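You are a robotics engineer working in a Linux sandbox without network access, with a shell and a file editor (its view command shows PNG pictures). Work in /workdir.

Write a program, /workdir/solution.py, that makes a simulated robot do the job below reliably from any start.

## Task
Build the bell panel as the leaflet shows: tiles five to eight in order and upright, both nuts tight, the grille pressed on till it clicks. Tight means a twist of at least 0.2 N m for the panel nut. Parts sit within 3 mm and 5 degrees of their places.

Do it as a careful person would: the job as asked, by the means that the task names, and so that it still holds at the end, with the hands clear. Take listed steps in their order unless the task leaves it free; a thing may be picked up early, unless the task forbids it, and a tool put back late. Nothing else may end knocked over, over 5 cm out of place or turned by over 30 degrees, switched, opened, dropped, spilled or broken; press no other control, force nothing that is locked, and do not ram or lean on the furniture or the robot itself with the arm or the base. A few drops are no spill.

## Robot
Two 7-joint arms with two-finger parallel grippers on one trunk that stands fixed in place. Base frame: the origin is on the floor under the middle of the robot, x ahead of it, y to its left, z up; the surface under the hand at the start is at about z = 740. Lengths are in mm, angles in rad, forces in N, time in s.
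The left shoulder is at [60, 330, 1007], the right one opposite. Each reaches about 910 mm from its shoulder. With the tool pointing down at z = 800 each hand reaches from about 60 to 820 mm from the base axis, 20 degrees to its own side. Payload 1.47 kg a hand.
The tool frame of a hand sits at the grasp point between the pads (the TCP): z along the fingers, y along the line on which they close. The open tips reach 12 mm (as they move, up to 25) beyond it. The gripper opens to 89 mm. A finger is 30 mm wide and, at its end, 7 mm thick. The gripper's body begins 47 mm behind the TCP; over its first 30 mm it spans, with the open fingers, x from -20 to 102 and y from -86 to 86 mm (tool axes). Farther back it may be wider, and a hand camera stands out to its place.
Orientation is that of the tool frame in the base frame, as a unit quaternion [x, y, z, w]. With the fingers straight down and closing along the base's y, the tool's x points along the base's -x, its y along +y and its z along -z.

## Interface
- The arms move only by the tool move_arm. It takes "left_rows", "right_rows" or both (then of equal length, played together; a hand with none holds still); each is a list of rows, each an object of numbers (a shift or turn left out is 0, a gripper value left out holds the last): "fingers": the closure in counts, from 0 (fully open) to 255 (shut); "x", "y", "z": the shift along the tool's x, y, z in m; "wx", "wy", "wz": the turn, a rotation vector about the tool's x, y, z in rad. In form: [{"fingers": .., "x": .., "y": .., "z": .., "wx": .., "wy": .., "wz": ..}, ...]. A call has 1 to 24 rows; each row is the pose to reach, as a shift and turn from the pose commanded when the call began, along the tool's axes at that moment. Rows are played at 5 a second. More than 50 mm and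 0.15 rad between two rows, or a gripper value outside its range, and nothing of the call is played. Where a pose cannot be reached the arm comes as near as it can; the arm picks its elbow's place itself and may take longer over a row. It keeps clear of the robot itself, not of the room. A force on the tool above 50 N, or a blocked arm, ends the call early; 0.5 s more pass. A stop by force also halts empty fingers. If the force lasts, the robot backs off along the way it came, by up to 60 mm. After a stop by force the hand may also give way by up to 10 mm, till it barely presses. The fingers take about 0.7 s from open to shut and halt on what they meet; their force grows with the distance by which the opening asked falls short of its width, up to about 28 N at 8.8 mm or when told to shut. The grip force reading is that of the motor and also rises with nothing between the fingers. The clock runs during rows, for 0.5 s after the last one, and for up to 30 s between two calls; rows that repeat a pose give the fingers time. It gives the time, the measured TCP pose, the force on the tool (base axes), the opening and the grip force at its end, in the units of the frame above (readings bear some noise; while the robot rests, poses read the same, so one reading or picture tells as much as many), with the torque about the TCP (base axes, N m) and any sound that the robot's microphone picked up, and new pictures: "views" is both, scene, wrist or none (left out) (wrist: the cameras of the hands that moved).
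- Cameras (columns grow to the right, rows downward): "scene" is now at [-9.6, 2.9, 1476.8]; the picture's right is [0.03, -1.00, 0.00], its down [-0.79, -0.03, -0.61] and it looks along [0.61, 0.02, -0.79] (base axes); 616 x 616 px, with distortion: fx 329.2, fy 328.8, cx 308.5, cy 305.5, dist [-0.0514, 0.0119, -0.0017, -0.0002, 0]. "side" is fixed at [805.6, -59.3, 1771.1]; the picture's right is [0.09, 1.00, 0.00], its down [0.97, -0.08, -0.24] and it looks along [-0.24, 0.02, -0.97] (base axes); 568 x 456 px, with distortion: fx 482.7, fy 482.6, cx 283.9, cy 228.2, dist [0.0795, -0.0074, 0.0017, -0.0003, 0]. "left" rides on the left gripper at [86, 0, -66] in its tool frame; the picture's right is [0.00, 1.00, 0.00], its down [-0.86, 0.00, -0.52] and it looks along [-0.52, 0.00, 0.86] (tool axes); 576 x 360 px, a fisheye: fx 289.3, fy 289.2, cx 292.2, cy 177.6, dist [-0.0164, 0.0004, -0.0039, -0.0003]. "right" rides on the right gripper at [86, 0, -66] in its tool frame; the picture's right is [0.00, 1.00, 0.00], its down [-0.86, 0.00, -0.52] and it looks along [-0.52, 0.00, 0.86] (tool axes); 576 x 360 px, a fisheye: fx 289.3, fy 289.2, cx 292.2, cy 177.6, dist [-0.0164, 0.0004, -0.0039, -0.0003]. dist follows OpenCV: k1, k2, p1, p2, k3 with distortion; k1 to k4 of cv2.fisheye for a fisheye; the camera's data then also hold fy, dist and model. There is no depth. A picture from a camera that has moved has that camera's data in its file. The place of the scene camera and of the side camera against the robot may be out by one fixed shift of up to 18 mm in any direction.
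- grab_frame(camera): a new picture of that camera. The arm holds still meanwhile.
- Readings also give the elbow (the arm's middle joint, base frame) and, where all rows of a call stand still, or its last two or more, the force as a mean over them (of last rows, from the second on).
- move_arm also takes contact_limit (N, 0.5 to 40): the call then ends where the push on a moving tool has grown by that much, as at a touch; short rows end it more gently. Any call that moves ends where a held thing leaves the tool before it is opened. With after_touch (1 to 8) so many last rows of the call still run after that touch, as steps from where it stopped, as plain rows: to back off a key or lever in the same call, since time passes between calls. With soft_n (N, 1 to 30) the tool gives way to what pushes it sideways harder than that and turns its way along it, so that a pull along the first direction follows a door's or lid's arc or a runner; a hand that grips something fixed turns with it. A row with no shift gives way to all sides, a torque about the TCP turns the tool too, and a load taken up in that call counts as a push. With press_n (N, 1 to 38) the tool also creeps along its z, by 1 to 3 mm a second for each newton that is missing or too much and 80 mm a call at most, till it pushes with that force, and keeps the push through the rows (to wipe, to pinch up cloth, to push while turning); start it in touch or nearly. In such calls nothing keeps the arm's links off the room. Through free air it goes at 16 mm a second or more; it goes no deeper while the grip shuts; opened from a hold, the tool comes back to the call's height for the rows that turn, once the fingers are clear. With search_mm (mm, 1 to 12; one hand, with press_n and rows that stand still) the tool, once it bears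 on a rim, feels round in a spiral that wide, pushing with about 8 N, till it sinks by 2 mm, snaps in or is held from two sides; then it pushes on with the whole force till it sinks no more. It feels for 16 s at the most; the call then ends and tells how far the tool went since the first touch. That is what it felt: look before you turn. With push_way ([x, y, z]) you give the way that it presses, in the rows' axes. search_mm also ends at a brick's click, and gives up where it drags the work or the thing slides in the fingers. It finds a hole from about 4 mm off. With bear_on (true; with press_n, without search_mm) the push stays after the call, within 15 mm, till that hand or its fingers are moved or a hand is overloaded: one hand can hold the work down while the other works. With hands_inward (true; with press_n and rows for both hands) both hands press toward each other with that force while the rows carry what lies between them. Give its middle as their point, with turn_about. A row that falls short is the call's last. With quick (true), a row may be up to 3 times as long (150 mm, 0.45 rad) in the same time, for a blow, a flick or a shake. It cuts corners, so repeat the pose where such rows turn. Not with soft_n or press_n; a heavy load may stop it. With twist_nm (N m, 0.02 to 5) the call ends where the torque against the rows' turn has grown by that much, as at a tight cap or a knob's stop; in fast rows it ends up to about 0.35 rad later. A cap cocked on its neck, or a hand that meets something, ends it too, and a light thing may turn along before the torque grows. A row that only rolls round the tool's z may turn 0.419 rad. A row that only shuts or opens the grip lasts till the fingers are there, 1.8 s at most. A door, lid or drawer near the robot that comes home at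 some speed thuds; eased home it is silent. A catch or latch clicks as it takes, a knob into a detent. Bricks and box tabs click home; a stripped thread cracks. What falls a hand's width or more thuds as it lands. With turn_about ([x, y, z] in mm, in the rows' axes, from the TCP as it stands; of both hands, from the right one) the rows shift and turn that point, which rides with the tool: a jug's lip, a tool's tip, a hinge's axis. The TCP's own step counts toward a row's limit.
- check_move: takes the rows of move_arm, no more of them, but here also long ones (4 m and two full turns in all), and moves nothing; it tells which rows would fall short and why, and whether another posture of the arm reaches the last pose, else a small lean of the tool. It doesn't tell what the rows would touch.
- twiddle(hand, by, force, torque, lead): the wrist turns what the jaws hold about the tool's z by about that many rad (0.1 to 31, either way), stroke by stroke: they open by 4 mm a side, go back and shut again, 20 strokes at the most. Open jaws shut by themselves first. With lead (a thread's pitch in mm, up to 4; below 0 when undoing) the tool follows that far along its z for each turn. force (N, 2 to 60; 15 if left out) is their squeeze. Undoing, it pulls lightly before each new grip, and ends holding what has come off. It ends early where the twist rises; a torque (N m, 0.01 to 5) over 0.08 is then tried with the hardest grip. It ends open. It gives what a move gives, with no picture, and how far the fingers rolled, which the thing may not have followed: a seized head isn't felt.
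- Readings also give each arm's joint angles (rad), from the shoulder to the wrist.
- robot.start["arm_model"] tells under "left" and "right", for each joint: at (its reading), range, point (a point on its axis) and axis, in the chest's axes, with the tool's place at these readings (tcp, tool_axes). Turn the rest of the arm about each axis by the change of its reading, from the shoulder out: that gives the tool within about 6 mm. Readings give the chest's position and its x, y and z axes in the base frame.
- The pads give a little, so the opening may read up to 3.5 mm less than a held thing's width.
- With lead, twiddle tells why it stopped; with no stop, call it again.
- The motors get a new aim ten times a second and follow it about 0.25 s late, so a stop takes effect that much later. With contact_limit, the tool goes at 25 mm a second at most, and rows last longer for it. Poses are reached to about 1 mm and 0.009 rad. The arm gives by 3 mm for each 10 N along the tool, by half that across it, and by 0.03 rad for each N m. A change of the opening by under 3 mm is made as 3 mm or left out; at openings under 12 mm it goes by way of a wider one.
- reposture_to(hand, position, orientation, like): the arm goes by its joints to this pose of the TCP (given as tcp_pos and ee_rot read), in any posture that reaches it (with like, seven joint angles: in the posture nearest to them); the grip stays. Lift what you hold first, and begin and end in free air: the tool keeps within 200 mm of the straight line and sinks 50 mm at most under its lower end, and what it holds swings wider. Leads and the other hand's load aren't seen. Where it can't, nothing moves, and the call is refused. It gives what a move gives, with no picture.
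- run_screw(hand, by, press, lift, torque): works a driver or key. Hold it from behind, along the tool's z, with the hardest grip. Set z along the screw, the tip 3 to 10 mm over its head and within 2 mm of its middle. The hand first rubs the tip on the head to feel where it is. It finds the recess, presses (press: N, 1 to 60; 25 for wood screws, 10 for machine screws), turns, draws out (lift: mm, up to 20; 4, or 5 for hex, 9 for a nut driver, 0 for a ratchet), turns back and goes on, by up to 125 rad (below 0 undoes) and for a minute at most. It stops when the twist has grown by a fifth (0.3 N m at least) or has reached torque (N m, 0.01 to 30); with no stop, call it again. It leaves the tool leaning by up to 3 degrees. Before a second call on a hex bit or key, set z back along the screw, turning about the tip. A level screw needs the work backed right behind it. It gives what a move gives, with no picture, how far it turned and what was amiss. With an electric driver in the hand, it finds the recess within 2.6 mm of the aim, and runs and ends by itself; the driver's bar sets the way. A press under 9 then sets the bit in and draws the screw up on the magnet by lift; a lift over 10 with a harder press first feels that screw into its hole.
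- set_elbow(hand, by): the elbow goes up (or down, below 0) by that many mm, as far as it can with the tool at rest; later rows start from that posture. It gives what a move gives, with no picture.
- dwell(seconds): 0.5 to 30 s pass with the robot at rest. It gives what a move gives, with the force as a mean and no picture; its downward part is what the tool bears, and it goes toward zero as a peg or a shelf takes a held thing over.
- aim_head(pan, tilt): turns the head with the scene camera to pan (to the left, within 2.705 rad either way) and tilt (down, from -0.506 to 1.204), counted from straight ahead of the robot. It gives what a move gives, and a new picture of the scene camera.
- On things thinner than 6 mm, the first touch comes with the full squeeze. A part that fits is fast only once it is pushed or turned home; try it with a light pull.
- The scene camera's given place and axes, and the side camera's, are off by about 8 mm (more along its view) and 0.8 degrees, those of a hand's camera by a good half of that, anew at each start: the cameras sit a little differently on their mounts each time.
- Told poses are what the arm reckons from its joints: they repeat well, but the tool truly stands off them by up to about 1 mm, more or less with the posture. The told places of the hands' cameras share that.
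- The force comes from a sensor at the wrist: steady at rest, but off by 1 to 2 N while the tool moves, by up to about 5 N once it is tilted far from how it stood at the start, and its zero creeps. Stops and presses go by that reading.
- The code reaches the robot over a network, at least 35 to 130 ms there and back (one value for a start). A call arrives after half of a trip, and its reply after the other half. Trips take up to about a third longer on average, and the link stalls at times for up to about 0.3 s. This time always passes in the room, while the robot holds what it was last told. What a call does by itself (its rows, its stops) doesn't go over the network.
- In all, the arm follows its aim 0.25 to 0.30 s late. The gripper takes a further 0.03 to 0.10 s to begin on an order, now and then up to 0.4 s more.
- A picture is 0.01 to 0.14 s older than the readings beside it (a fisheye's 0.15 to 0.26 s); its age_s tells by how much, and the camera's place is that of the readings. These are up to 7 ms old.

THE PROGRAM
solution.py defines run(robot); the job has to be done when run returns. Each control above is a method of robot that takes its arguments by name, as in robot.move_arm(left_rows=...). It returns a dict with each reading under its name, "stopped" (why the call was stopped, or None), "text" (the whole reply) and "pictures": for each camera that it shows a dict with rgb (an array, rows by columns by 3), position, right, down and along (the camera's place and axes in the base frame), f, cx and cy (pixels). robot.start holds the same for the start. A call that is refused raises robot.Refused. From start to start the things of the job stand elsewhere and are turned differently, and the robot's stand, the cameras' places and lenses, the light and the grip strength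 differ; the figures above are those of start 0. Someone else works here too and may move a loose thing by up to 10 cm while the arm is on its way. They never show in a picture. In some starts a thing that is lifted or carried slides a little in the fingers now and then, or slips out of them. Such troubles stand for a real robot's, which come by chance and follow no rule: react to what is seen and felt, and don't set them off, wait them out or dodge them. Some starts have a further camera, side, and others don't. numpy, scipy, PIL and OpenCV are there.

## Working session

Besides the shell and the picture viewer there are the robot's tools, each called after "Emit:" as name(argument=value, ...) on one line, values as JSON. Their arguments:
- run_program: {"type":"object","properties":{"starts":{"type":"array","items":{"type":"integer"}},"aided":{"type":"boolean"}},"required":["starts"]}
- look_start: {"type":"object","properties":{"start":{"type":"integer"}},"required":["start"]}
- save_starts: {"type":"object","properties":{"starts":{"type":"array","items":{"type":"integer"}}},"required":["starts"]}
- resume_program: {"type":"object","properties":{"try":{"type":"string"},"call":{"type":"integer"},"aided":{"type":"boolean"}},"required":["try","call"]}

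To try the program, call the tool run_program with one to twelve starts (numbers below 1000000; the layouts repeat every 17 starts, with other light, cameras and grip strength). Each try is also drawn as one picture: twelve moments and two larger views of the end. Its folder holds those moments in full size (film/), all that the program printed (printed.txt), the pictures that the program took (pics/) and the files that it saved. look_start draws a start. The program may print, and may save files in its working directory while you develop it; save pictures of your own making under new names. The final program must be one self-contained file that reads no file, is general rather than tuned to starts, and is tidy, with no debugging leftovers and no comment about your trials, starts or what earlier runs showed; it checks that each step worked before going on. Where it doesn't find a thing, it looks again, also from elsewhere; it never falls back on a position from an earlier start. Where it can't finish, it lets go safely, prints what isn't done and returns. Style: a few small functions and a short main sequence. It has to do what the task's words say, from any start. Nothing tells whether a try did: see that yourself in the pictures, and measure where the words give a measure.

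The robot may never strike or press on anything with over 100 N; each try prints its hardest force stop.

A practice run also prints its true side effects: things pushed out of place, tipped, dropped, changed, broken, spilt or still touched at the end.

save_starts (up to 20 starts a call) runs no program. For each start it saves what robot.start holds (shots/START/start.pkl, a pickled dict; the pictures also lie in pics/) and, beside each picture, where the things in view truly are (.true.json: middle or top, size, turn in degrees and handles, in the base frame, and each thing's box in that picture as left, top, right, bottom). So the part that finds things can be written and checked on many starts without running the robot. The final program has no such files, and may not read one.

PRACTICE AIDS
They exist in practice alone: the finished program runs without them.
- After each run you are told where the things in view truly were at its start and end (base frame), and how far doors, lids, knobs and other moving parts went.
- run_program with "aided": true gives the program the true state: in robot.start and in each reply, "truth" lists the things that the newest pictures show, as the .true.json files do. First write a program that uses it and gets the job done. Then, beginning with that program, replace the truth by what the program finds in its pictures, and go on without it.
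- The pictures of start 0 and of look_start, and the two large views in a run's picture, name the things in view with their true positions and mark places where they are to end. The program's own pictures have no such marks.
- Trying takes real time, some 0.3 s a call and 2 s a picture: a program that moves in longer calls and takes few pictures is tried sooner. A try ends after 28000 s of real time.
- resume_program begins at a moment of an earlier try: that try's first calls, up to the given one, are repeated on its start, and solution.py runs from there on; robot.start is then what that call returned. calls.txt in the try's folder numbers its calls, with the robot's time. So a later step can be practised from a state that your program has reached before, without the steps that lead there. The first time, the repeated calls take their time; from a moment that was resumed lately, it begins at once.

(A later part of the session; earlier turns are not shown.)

View /workdir/pics/m0.png

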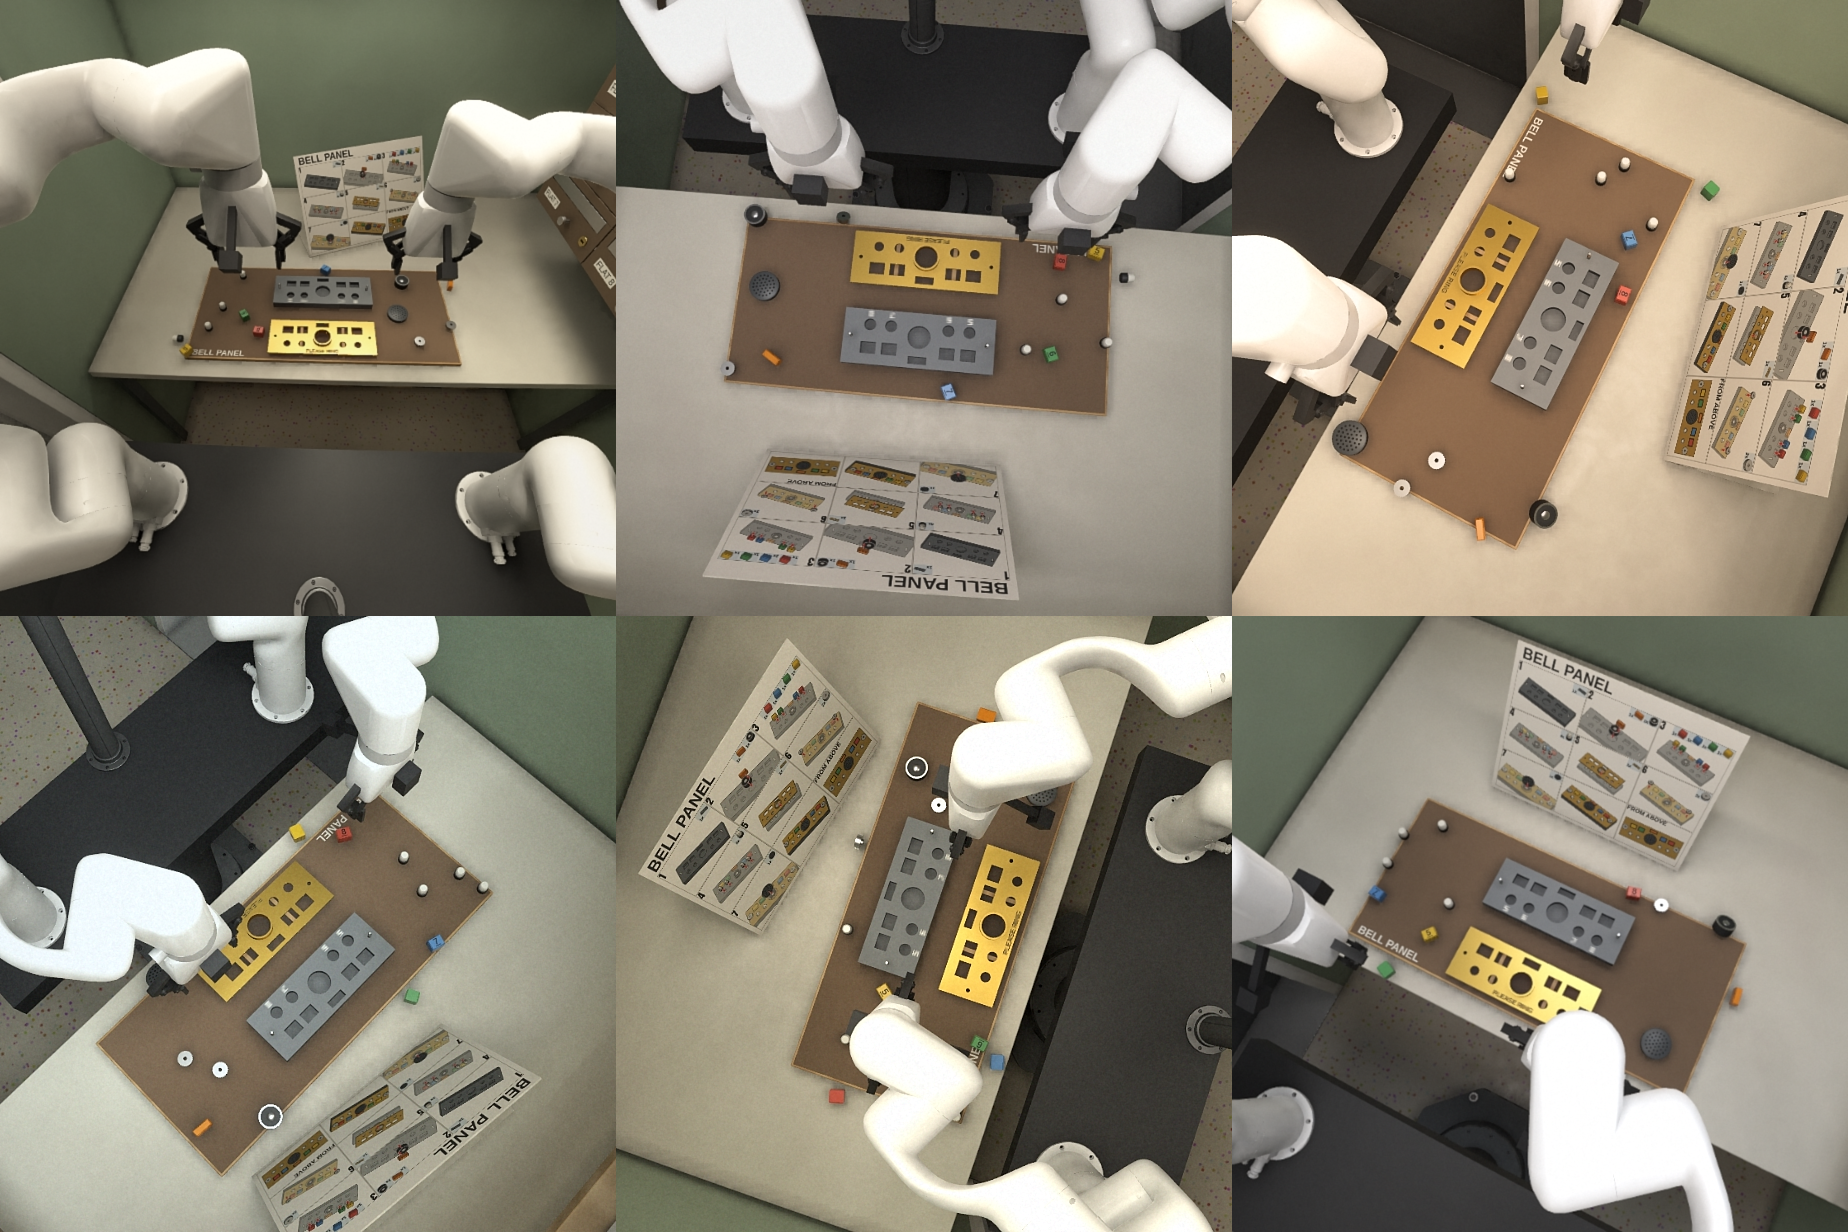

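View /workdir/pics/m1.png

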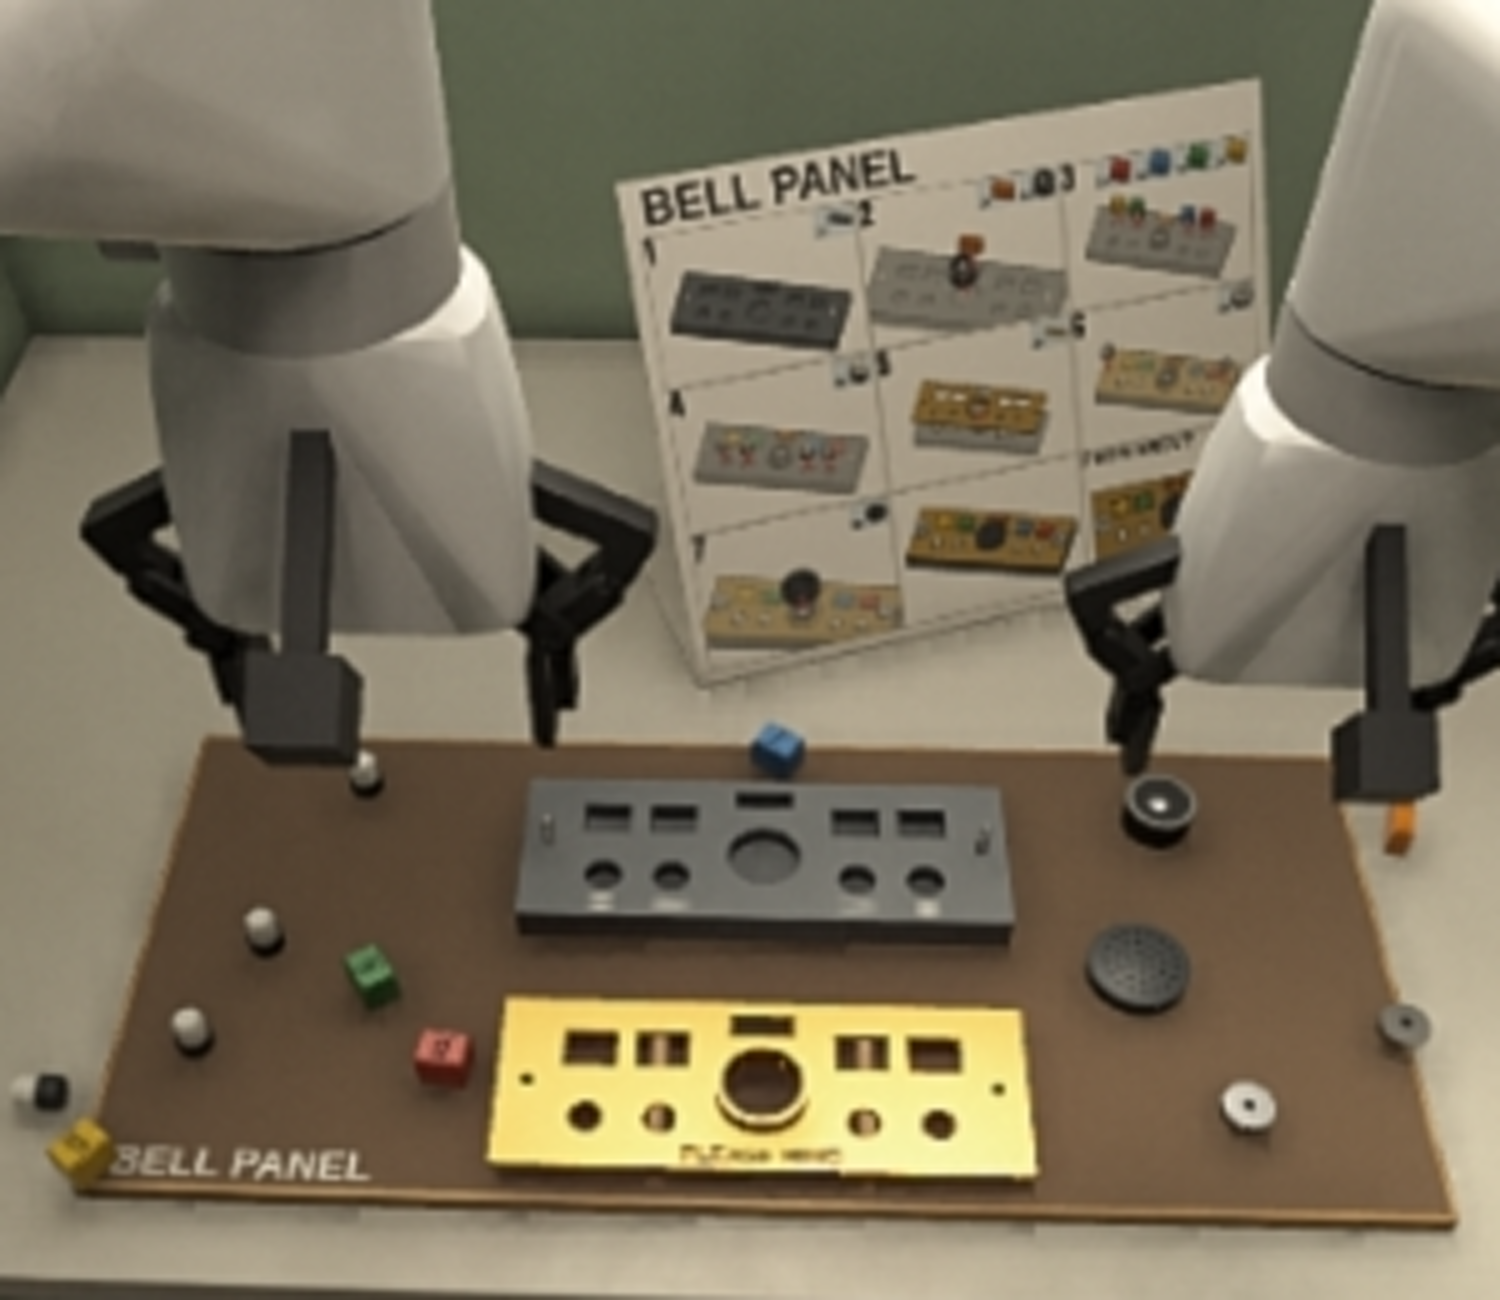

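```bash
cd /workdir; mkdir -p dev; cat > dev/cam.py <<'E'
import numpy as np, cv2, json
def load(base):
    d=json.load(open(base+'.json')); d={k:(np.array(v) if isinstance(v,list) else v) for k,v in d.items()}
    d['rgb']=cv2.imread(base+'.png')[:,:,::-1].copy(); return d
def K(p): return np.array([[p['f'],0,p['cx']],[0,p.get('fy',p['f']),p['cy']],[0,0,1.]])
def Rm(p): return np.array([p['right'],p['down'],p['along']])
def ray(p,uv):
    uv=np.array(uv,float).reshape(-1,1,2)
    if p['model']=='fisheye': n=cv2.fisheye.undistortPoints(uv,K(p),np.array(p['dist'],float))
    else: n=cv2.undistortPoints(uv,K(p),np.array(p['dist'],float))
    n=n.reshape(-1,2); d=np.c_[n,np.ones(len(n))]@Rm(p)
    return d/np.linalg.norm(d,axis=1,keepdims=True)
def proj(p,X):
    c=(np.array(X,float).reshape(-1,3)-p['position'])@Rm(p).T
    if p['model']=='fisheye':
        r=np.hypot(c[:,0],c[:,1]); th=np.arctan2(r,c[:,2]); k=p['dist']
        td=th*(1+k[0]*th**2+k[1]*th**4+k[2]*th**6+k[3]*th**8); s=td/np.maximum(r,1e-9)
        return np.c_[p['cx']+p['f']*c[:,0]*s,p['cy']+p['fy']*c[:,1]*s]
    return cv2.projectPoints(c,np.zeros(3),np.zeros(3),K(p),np.array(p['dist'],float))[0].reshape(-1,2)
def tri(obs):
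    A=np.zeros((3,3));b=np.zeros(3)
    for p,uv in obs:
        d=ray(p,uv)[0];M=np.eye(3)-np.outer(d,d);A+=M;b+=M@p['position']
    return np.linalg.solve(A,b)
def onz(p,uv,z):
    d=ray(p,uv); return p['position']+d*((z-p['position'][2])/d[:,2:3])
E
cd dev; python3 -c "
from cam import *
a=load('../shots/0/pics/000_scene');b=load('../shots/0/pics/000_side')
print(tri([(a,(293,157)),(b,(387,402))]))
print(tri([(a,(311,257)),(b,(331,320))]))
print(onz(b,[(331,320),(141,394)],740))
"
cd ..; python3 -c "
import cv2,numpy as np
ims=[cv2.imread(f'shots/{i}/pics/000_scene.png') for i in range(17)]
ims=[cv2.resize(i,(480,480),interpolation=cv2.INTER_AREA) for i in ims]+[np.zeros((480,480,3),np.uint8)]
cv2.imwrite('pics/m0.png',np.vstack([np.hstack(ims[6:10]),np.hstack(ims[10:14]),np.hstack(ims[14:18])]))
"
```

```text
[ 897.61149778   81.57477727 1001.337822  ]
[760.77475391  31.45944684 741.317968  ]
[[ 761.50009001   43.45476506  740.        ]
 [ 870.68278501 -351.51608916  740.        ]]
```

View /workdir/pics/m0.png

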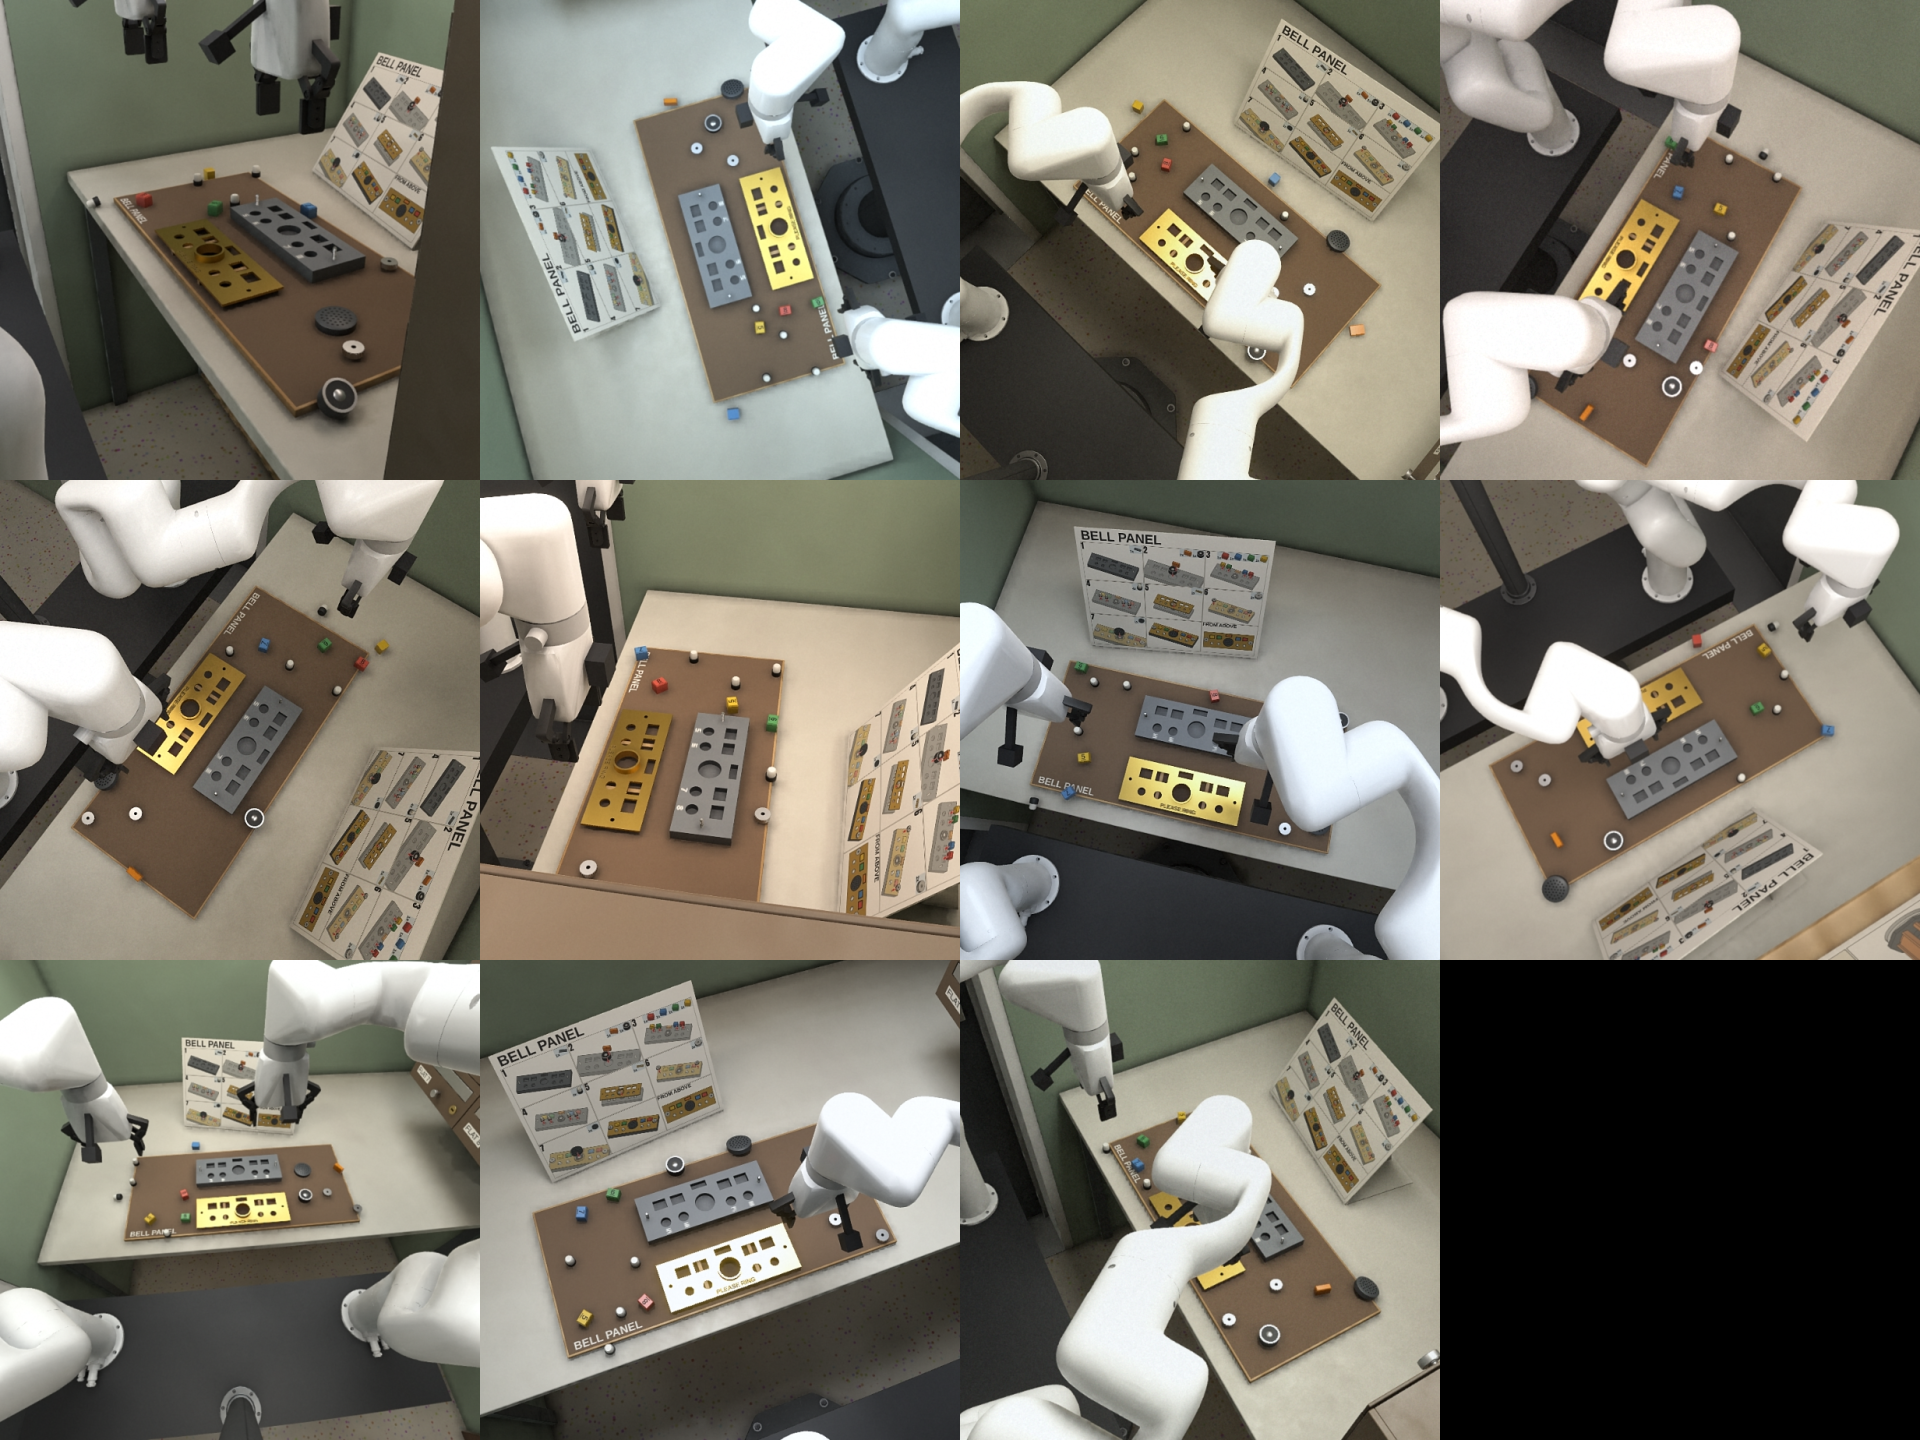

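```bash
cd /workdir; cat > solution.py <<'E'
import numpy as np, os, sys
from scipy.spatial.transform import Rotation as Rot

def down(yaw=0.0, pitch=0.0):
    return Rot.from_euler('z',yaw,degrees=True).as_matrix()@np.diag([-1.,1,-1])@Rot.from_euler('y',pitch,degrees=True).as_matrix()

class Arm:
    def __init__(s,robot,side):
        s.robot,s.side=robot,side; s.r=robot.start
        s.p=np.array(s.r[side+'_tcp_pos']); s.R=Rot.from_quat(s.r[side+'_ee_rot']).as_matrix()
    def go(s,p,R=None,fingers=None,views='none',**kw):
        p=np.array(p,float); R=s.R if R is None else R
        while True:
            d=s.R.T@(p-s.p); w=Rot.from_matrix(s.R.T@R).as_rotvec()
            n=max(1,int(np.ceil(max(np.linalg.norm(d)/40,np.linalg.norm(w)/0.14))))
            m=min(n,23); rows=[]
            for i in list(range(1,m+1))+[m]:
                t=i/n; row=dict(zip(('x','y','z','wx','wy','wz'),map(float,[*(d*t/1000),*(w*t)])))
                if fingers is not None: row['fingers']=fingers
                rows.append(row)
            if views!='none' and m==n: kw['views']=views
            s.r=s.robot.move_arm(**{s.side+'_rows':rows},**kw)
            s.p=s.p+s.R@d*m/n; s.R=s.R@Rot.from_rotvec(w*m/n).as_matrix()
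            mp=np.array(s.r[s.side+'_tcp_pos']); mR=Rot.from_quat(s.r[s.side+'_ee_rot']).as_matrix()
            print(s.side,np.round(s.p,1),'err',np.round(mp-s.p,2),np.round(Rot.from_matrix(mR@s.R.T).as_rotvec(),4),s.r['stopped'],s.r['clock'],s.r[s.side+'_joint angles'],s.r[s.side+'_elbow'])
            if m==n or s.r['stopped']: return s.r

def run(robot):
    print(os.getcwd(), os.listdir('.'), os.path.exists('/workdir/dev/cam.py'), [m for m in dir(robot) if not m.startswith('_')])
    L,R=Arm(robot,'left'),Arm(robot,'right')
    L.go([350,380,1050],down())
    for y,z in ((-10,1000),(-150,1000),(-10,900),(-150,900)):
        r=R.go([700,y,z],down(-15,-25) if False else down(-15,25),views='wrist')
    print(r['text']); print(r.keys())
    for y in (-90,0,90):
        R.go([585,y,850],down(),views='wrist')
    R.go([585,0,880],down(0,-25),views='wrist')
    for y in (60,-60):
        R.go([435,y,850],down(),views='wrist')
    for p in ([629,-231,810],[634,-379,800],[519,-206,800],[428,-250,800]):
        R.go(p,down(),views='wrist')
    R.go([428,-250,950],down())
    for p in ([427,382,800],[458,303,810],[446,166,810],[497,212,810]):
        L.go(p,down(),views='wrist')
    for f in (0,50,100,150,200,230,255):
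        r=L.go([497,212,900],down(),fingers=f); r=L.go([497,212,900],down(),fingers=f,views='wrist'); print(f,r['left_opening'],r['left_finger_force'])
E
```

```text
(no output)
```

Emit:
run_program(starts=[0], aided=true)

```text
start 0: the program ran to its end; ended at 51 s after 34 calls; force stops 0; side effects: none; picture: runs/002_start0/film.png
truly, at the start (base frame, mm): door speaker middle [629.0, -231.0, 763.0], turned 46.0 degrees; panel lamp middle [634.0, -379.0, 752.0], turned 165.0 degrees; flat five tile middle [383.0, 343.0, 763.0], turned 142.0 degrees; bell button middle [526.0, 277.0, 765.0], turned -151.0 degrees; flat six tile middle [497.0, 212.0, 763.0], turned 34.0 degrees; bell button middle [458.0, 303.0, 765.0], turned -175.0 degrees; flat seven tile middle [672.0, -8.0, 763.0], turned 57.0 degrees; bell button middle [427.0, 382.0, 750.0], turned 178.0 degrees; flat eight tile middle [446.0, 166.0, 763.0], turned 83.0 degrees; bell button middle [646.0, 239.0, 765.0], turned 13.0 degrees; bell face plate middle [435.0, 0.0, 768.0], turned -90.0 degrees; panel nut middle [428.0, -250.0, 758.0], turned 131.0 degrees; panel nut middle [481.0, -343.0, 758.0], turned -72.0 degrees; speaker grille middle [519.0, -206.0, 758.0], turned 178.0 degrees; brown work board middle [530.0, 0.0, 750.0], turned -90.0 degrees; bell panel case middle [585.0, 0.0, 774.0], turned -90.0 degrees
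truly, at the end (base frame, mm): door speaker middle [629.0, -231.0, 763.0], turned 46.0 degrees; panel lamp middle [634.0, -379.0, 752.0], turned 165.0 degrees; flat five tile middle [383.0, 343.0, 763.0], turned 142.0 degrees; bell button middle [526.0, 277.0, 765.0], turned -151.0 degrees; flat six tile middle [497.0, 212.0, 763.0], turned 34.0 degrees; bell button middle [458.0, 303.0, 765.0], turned -175.0 degrees; flat seven tile middle [672.0, -8.0, 763.0], turned 57.0 degrees; bell button middle [427.0, 382.0, 750.0], turned 178.0 degrees; flat eight tile middle [446.0, 166.0, 763.0], turned 83.0 degrees; bell button middle [646.0, 239.0, 765.0], turned 13.0 degrees; bell face plate middle [435.0, 0.0, 768.0], turned -90.0 degrees; panel nut middle [428.0, -250.0, 758.0], turned 131.0 degrees; panel nut middle [481.0, -343.0, 758.0], turned -72.0 degrees; speaker grille middle [519.0, -206.0, 758.0], turned 178.0 degrees; brown work board middle [530.0, 0.0, 750.0], turned -90.0 degrees; bell panel case middle [585.0, 0.0, 774.0], turned -90.0 degrees
truly, parts that move: letter box lock of flat 7 turns from 0 (shut) to 90 (open) degrees: 0 at the start, 0 to 0 on the way, 0 at the end; letter box door of flat 7 turns from 0 (shut) to 88 (open) degrees: 0 at the start, 0 to 0 on the way, 0 at the end; letter box door of flat 8 turns from 0 (shut) to 88 (open) degrees: 0 at the start, 0 to 0 on the way, 0 at the end; letter flap of flat 8 turns from 0 (shut) to 80 (open) degrees: -0 at the start, -0 to -0 on the way, -0 at the end
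left [458. 303. 810.] err [ 0.  -0.5  0.5] [ 0.     0.    -0.002] None 32.6 [1.768, -0.38, -1.726, 2.464, -0.6, 0.709, -2.63] [134.1, 434.1, 1275.9]
left [446. 166. 810.] err [-0.5 -0.8  0.6] [0. 0. 0.] None 34.2 [2.25, -0.394, -1.857, 2.393, -0.593, 0.723, -2.304] [178.9, 397.0, 1271.7]
left [497. 212. 810.] err [0.2 0.5 0.2] [0. 0. 0.] None 35.4 [2.267, -0.485, -1.986, 2.262, -0.649, 0.784, -2.414] [197.1, 417.9, 1256.1]
left [497. 212. 900.] err [-0.6 -0.9  0.6] [ 0.    -0.002 -0.002] None 36.8 [1.951, -0.332, -1.616, 2.199, -0.407, 0.967, -2.569] [145.0, 401.1, 1283.0]
left [497. 212. 900.] err [-0.5 -0.7  0.5] [0. 0. 0.] None 37.8 [1.953, -0.333, -1.618, 2.199, -0.407, 0.967, -2.569] [145.0, 401.1, 1283.0]
0 88.8 0.1
left [497. 212. 900.] err [-0.5 -0.7  0.5] [0. 0. 0.] None 39.0 [1.953, -0.332, -1.618, 2.199, -0.407, 0.967, -2.569] [145.0, 401.1, 1283.0]
left [497. 212. 900.] err [-0.5 -0.7  0.5] [0. 0. 0.] None 40.0 [1.953, -0.333, -1.618, 2.199, -0.407, 0.967, -2.569] [145.0, 401.1, 1283.0]
50 72.0 0.1
left [497. 212. 900.] err [-0.5 -0.7  0.5] [0. 0. 0.] None 41.2 [1.953, -0.333, -1.618, 2.199, -0.407, 0.967, -2.569] [145.0, 401.1, 1283.0]
left [497. 212. 900.] err [-0.5 -0.7  0.5] [0. 0. 0.] None 42.2 [1.953, -0.333, -1.618, 2.199, -0.407, 0.967, -2.569] [145.0, 401.1, 1283.0]
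100 54.1 0.1
left [497. 212. 900.] err [-0.5 -0.7  0.5] [0. 0. 0.] None 43.4 [1.953, -0.333, -1.618, 2.199, -0.407, 0.967, -2.569] [145.0, 401.1, 1283.0]
left [497. 212. 900.] err [-0.5 -0.7  0.5] [0. 0. 0.] None 44.4 [1.953, -0.333, -1.618, 2.199, -0.407, 0.967, -2.569] [145.0, 401.1, 1283.0]
150 36.8 0.1
left [497. 212. 900.] err [-0.5 -0.7  0.5] [0. 0. 0.] None 45.6 [1.953, -0.333, -1.618, 2.199, -0.407, 0.967, -2.569] [145.0, 401.1, 1283.0]
left [497. 212. 900.] err [-0.5 -0.7  0.5] [0. 0. 0.] None 46.6 [1.953, -0.333, -1.618, 2.199, -0.407, 0.967, -2.569] [145.0, 401.1, 1283.0]
200 18.9 0.1
left [497. 212. 900.] err [-0.5 -0.7  0.5] [0. 0. 0.] None 47.8 [1.953, -0.333, -1.618, 2.199, -0.407, 0.967, -2.569] [145.0, 401.1, 1283.0]
left [497. 212. 900.] err [-0.5 -0.7  0.5] [0. 0. 0.] None 48.8 [1.953, -0.333, -1.618, 2.199, -0.407, 0.967, -2.569] [145.0, 401.1, 1283.0]
230 8.1 0.1
left [497. 212. 900.] err [-0.5 -0.7  0.5] [0. 0. 0.] None 50.0 [1.953, -0.333, -1.618, 2.199, -0.407, 0.967, -2.569] [145.0, 401.1, 1283.0]
left [497. 212. 900.] err [-0.5 -0.7  0.5] [0. 0. 0.] None 51.0 [1.953, -0.333, -1.618, 2.199, -0.407, 0.967, -2.569] [145.0, 401.1, 1283.0]
255 0.0 22.7
```

```bash
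cd /workdir; ls runs/002_start0 runs/002_start0/pics; head -c 7000 runs/002_start0/printed.txt; cat runs/002_start0/calls.txt | head
```

```text
runs/002_start0:
calls.txt
film
film.png
pics
printed.txt
solution.py

runs/002_start0/pics:
000_left.json
000_left.png
000_right.json
000_right.png
000_scene.json
000_scene.png
000_side.json
000_side.png
002_right.json
002_right.png
003_right.json
003_right.png
005_right.json
005_right.png
006_right.json
006_right.png
007_right.json
007_right.png
009_right.json
009_right.png
010_right.json
010_right.png
011_right.json
011_right.png
012_right.json
012_right.png
014_right.json
014_right.png
015_right.json
015_right.png
016_right.json
016_right.png
018_right.json
018_right.png
019_right.json
019_right.png
022_left.json
022_left.png
023_left.json
023_left.png
024_left.json
024_left.png
026_left.json
026_left.png
028_left.json
028_left.png
030_left.json
030_left.png
033_left.json
033_left.png
035_left.json
035_left.png
038_left.json
038_left.png
040_left.json
040_left.png
042_left.json
042_left.png
/workdir/runs/002_start0 ['.link', 'solution.py', 'printed.txt', 'pics'] True ['Refused', 'start']
left [ 350.  380. 1050.] err [-0.3  0.2  0.2] [0. 0. 0.] None 2.2 [0.784, -0.862, -0.628, 2.335, -0.463, 1.564, -2.798] [-55.9, 489.0, 1230.1]
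right [ 700.  -10. 1000.] err [-90.6 -57.4  12.1] [-0.0192 -0.1445  0.0849] None 4.5 [0.567, 0.986, -0.777, 0.496, 0.778, 2.037, -2.702] [303.0, -219.0, 1137.0]
right [ 700. -150. 1000.] err [-79.2 -57.   15.7] [-0.0192 -0.1445  0.0849] None 6.2 [0.586, 0.808, -0.899, 0.908, 0.646, 1.93, -3.039] [277.8, -234.8, 1186.0]
right [700. -10. 900.] err [-76.5 -58.5  13.4] [-0.0189 -0.1423  0.0847] None 8.0 [0.728, 0.983, -0.82, 0.888, 0.754, 1.758, -2.84] [282.1, -183.0, 1140.0]
right [ 700. -150.  900.] err [-64.9 -58.5  16.9] [-0.0192 -0.1445  0.0849] None 9.8 [0.59, 0.829, -0.752, 1.127, 0.578, 1.663, -3.06] [280.9, -225.1, 1176.8]
clock: 9.8
left_tcp_pos: [349.9, 379.9, 1050.2]
left_ee_rot: [0.001, 1.0, 0.0, 0.0]
left_contact_force: [0.0, 0.4, 0.0]
left_ft_torque: [-0.06, 0.0, 0.01]
left_opening: 88.8
left_finger_force: 0.1
left_joint angles: [0.799, -0.869, -0.635, 2.334, -0.471, 1.569, -2.787]
left_elbow: [-55.0, 493.1, 1228.2]
right_tcp_pos: [635.1, -208.5, 916.9]
right_ee_rot: [0.086, 0.986, 0.019, -0.144]
right_contact_force: [0.1, 0.1, 0.4]
right_ft_torque: [-0.01, 0.0, 0.0]
right_opening: 88.8
right_finger_force: 0.0
right_joint angles: [0.59, 0.829, -0.752, 1.127, 0.578, 1.663, -3.06]
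right_elbow: [280.9, -225.1, 1176.8]
right joints allow a turn about the tool's z of: [6.283, 0.0]
chest position: [-0.1, -0.0, 1007.1]
chest axes: [[1.0, -0.0001, 0.0], [0.0001, 1.0, 0.0], [0.0, 0.0, 1.0]]
head pan, tilt: [0.031, 0.909]
dict_keys(['stopped', 'text', 'clock', 'left_tcp_pos', 'left_ee_rot', 'left_contact_force', 'left_ft_torque', 'left_opening', 'left_finger_force', 'left_joint angles', 'left_elbow', 'right_tcp_pos', 'right_ee_rot', 'right_contact_force', 'right_ft_torque', 'right_opening', 'right_finger_force', 'right_joint angles', 'right_elbow', "right joints allow a turn about the tool's z of", 'chest position', 'chest axes', 'head pan, tilt', 'truth', 'pictures'])
right [585. -90. 850.] err [-61.5 -68.3  -0.5] [-0.018  -0.1401  0.0881] None 11.4 [1.054, 0.218, -0.688, 2.239, 0.127, 0.611, -2.944] [139.8, -257.1, 1284.0]
right [585.   0. 850.] err [-68.6 -68.3  -2.9] [-0.018  -0.1381  0.0881] None 12.8 [1.147, 0.33, -0.625, 2.1, 0.173, 0.665, -2.801] [144.1, -219.1, 1270.2]
right [585.  90. 850.] err [-76.1 -68.2  -4.7] [-0.018  -0.1381  0.0881] None 14.3 [1.208, 0.473, -0.565, 1.897, 0.216, 0.747, -2.679] [148.0, -178.1, 1248.1]
right [585.  -0. 880.] err [-72.9 -68.5  -3.3] [-0.0152 -0.1444  0.0869] None 15.9 [1.742, 0.25, -1.204, 2.424, -0.456, 0.136, -2.19] [92.9, -233.1, 1286.1]
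right [435.  60. 850.] err [-71.6 -82.  -24.9] [-0.022  -0.1422  0.0881] None 17.7 [1.724, 0.106, -0.89, 2.449, -0.066, 0.543, -2.334] [91.0, -261.1, 1294.9]
right [435. -60. 850.] err [-62.1 -80.8 -22.4] [-0.02   -0.1422  0.0881] None 19.3 [1.541, -0.269, -1.016, 2.674, -0.6, 0.574, -2.199] [103.0, -382.0, 1297.0]
right [ 629. -231.  810.] err [-44.1 -64.5   9.2] [-0.014  -0.1442  0.0861] None 21.6 [2.292, -0.531, -2.18, 2.105, -0.726, 0.691, -2.653] [206.8, -432.9, 1244.1]
right [ 634. -379.  800.] err [-33.5 -35.4  15.3] [-0.012  -0.1462  0.0981] stopped in row 5 (right hand): the arm was blocked (forearm on something outside); the commanded pose is now the measured one 23.9 [2.187, -0.55, -2.3, 2.032, -0.628, 0.668, -2.974] [197.9, -456.9, 1238.9]
right [ 519. -206.  800.] err [-48.3 -47.6  -5. ] [-0.014  -0.1462  0.1001] None 26.0 [2.129, -0.244, -2.0, 2.531, -0.613, 0.429, -2.588] [148.8, -383.1, 1286.2]
right [ 428. -250.  800.] err [-43.2 -55.9 -17.1] [-0.012  -0.1462  0.1001] None 27.4 [1.164, -0.291, -1.258, 2.829, -0.834, 0.365, -2.564] [78.0, -413.1, 1292.0]
right [ 428. -250.  950.] err [-64.5 -55.6 -18.4] [-0.014  -0.1482  0.0981] None 29.0 [0.888, -0.89, -0.719, 2.724, -0.674, 1.108, -2.601] [-40.8, -508.8, 1222.1]
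left [427. 382. 800.] err [ 0.4 -0.3 -0.1] [ 0.     0.002 -0.002] None 31.1 [1.417, -0.394, -1.614, 2.562, -0.661, 0.675, -2.798] [93.9, 451.0, 1277.1]
left [458. 303. 810.] err [ 0.  -0.5  0.5] [ 0.     0.    -0.002] None 32.6 [1.768, -0.38, -1.726, 2.464, -0.6, 0.709, -2.63] [134.1, 434.1, 1275.9]
left [446. 166. 810.] err [-0.5 -0.8  0.6] [0. 0. 0.] None 34.2 [2.25, -0.394, -1.857, 2.393, -0.593, 0.723, -2.304] [178.9, 397.0, 1271.7]
left [497. 212. 810.] err [0.2 0.5 0.2] [0. 0. 0.] None 35.4 [2.267, -0.485, -1.986, 2.262, -0.649, 0.784, -2.414] [197.1, 417.9, 1256.1]
left [497. 212. 900.] err [-0.6 -0.9  0.6] [ 0.    -0.002 -0.002] None 36.8 [1.951, -0.332, -1.616, 2.199, -0.407, 0.967, -2.569] [145.0, 401.1, 1283.0]
left [497. 212. 900.] err [-0.5 -0.7  0.5] [0. 0. 0.] None 37.8 [1.953, -0.333, -1.618, 2.199, -0.407, 0.967, -2.569] [145.0, 401.1, 1283.0]
0 88.8 0.1
left [497. 212. 900.] err [-0.5 -0.7  0.5] [0. 0. 0.] None 39.0 [1.953, -0.332, -1.618, 2.199, -0.407, 0.967, -2.569] [145.0, 401.1, 1283.0]
left [497. 212. 900.] err [-0.5 -0.7  0.5] [0. 0. 0.] None 40.0 [1.953, -0.333, -1.618, 2.199, -0.407, 0.967, -2.569] [145.0, 401.1, 1283.0]
50 72.0 0.1
left [497. 212. 900.] err [-0.5 -0.7  0.5] [0. 0. 0.] None 41.2 [1.953, -0.333, -1.618, 2.199, -0.407, 0.967, -2.569] [145.0, 401.1, 1283.0]
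left [497. 212. 900.] err [-0.5 -0.7  0.5] [0. 0. 0.] None 42.2 [1.953, -0.333, -1.618, 2.199, -0.407, 0.967, -2.569] [145.0, 401.1, 1283.0]
100 54.1 0.1
left [497. 212. 900.] err [-0.5 -0.7  0.5] [0. 0. 0.] None 43.4 [1.953, -0.333, -1.618, 2.199, -0.407, 0.967, -2.569] [145.0, 401.1, 1283.0]
left [497. 212. 900.] err [-0.5 -0.7  0.5] [0. 0. 0.] None 44.4 [1.953, -0.333, -1.618, 2.199, -0.407, 0.967, -2.569] [145.0, 401.1, 1283.0]
150 36.8 0.1
left [497. 212. 900.] err [-0.5 -0.7  0.5] [0. 0. 0.] None 45.6 [1.953, -0.333, -1.618, 2.199, -0.407, 0.967, -2.569] [145.0, 401.1, 1283.0]
left [497. 212. 900.] err [-0.5 -0.7  0.5] [0. 0. 0.] None 46.6 [1.953, -0.333, -1.618, 2.199, -0.407, 0.967, -2.569] [145.0, 401.1, 1283.0]
200 18.9 0.1
left [497. 212. 900.] err [-0.5 -0.7  0.5] [0. 0. 0.] None 47.8 [1.953, -0.333, -1.618, 2.199, -0.407, 0.967, -2.569] [145.0, 401.1, 1283.0]
left [497. 212. 900.] err [-0.5 -0.7  0.5] [0. 0. 0.] None 48.8 [1.953, -0.333, -1.618, 2.199, -0.407, 0.967, -2.569] [145.0, 401.1, 1283.0]
230 8.1 0.1
left [497. 212. 900.] err [-0.5 -0.7  0.5] [0. 0. 0.] None 50.0 [1.953, -0.333, -1.618, 2.199, -0.407, 0.967, -2.569] [145.0, 401.1, 1283.0]
left [497. 212. 900.] err [-0.5 -0.7  0.5] [0. 0. 0.] None 51.0 [1.953, -0.333, -1.618, 2.199, -0.407, 0.967, -2.569] [145.0, 401.1, 1283.0]
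255 0.0 22.7
1 2.2 s move_arm
2 4.5 s move_arm
3 6.2 s move_arm
4 8.0 s move_arm
5 9.8 s move_arm
6 11.4 s move_arm
7 12.8 s move_arm
8 14.3 s move_arm
9 15.9 s move_arm
10 17.7 s move_arm
```

View /workdir/runs/002_start0/film.png

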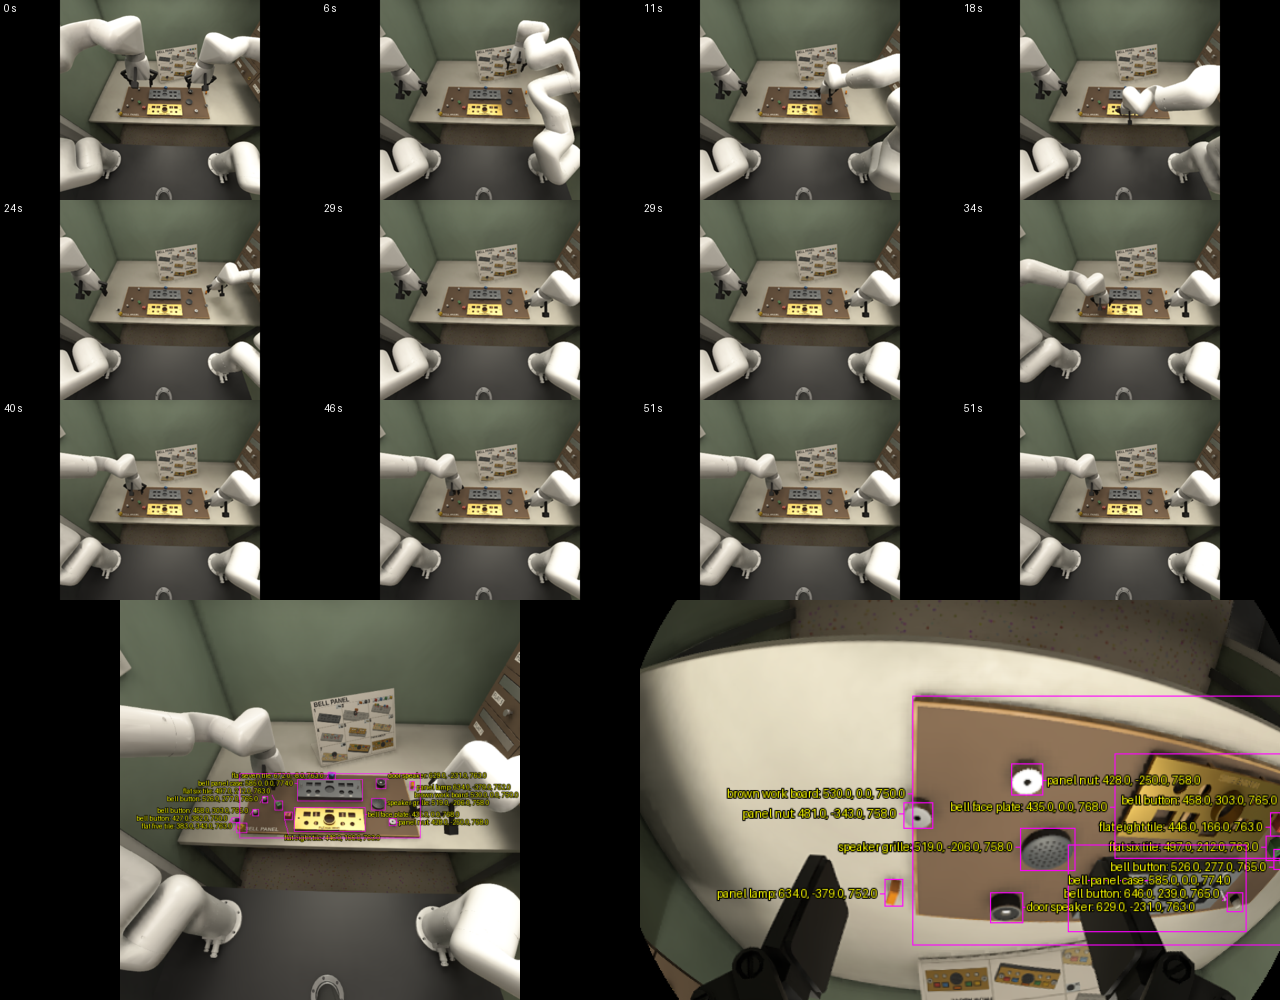

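```bash
cd /workdir; cat > dev/mont.py <<'E'
import sys,cv2,numpy as np
# usage: mont.py out cols scale files...
out,cols,sc=sys.argv[1],int(sys.argv[2]),float(sys.argv[3])
ims=[]
for f in sys.argv[4:]:
    im=cv2.imread(f)
    if 'left' in f or 'right' in f: im=im[::-1,::-1].copy()
    im=cv2.resize(im,None,fx=sc,fy=sc,interpolation=cv2.INTER_CUBIC if sc>1 else cv2.INTER_AREA)
    cv2.putText(im,f.split('/')[-1][:-4],(5,18),0,0.6,(255,0,255),2); ims.append(im)
H=max(i.shape[0] for i in ims);W=max(i.shape[1] for i in ims)
ims=[np.pad(i,((0,H-i.shape[0]),(0,W-i.shape[1]),(0,0))) for i in ims]
while len(ims)%cols: ims.append(np.zeros_like(ims[0]))
cv2.imwrite(out,np.vstack([np.hstack(ims[i:i+cols]) for i in range(0,len(ims),cols)]))
E
ls runs/002_start0/film; cd runs/002_start0/pics; python3 /workdir/dev/mont.py /workdir/pics/m0.png 3 1.1 003_right.png 006_right.png 007_right.png 009_right.png 010_right.png 011_right.png 022_left.png 023_left.png 024_left.png 026_left.png 038_left.png 042_left.png
```

```text
00_0s.png
01_6s.png
02_11s.png
03_18s.png
04_24s.png
05_29s.png
06_29s.png
07_34s.png
08_40s.png
09_46s.png
10_51s.png
11_51s.png
```

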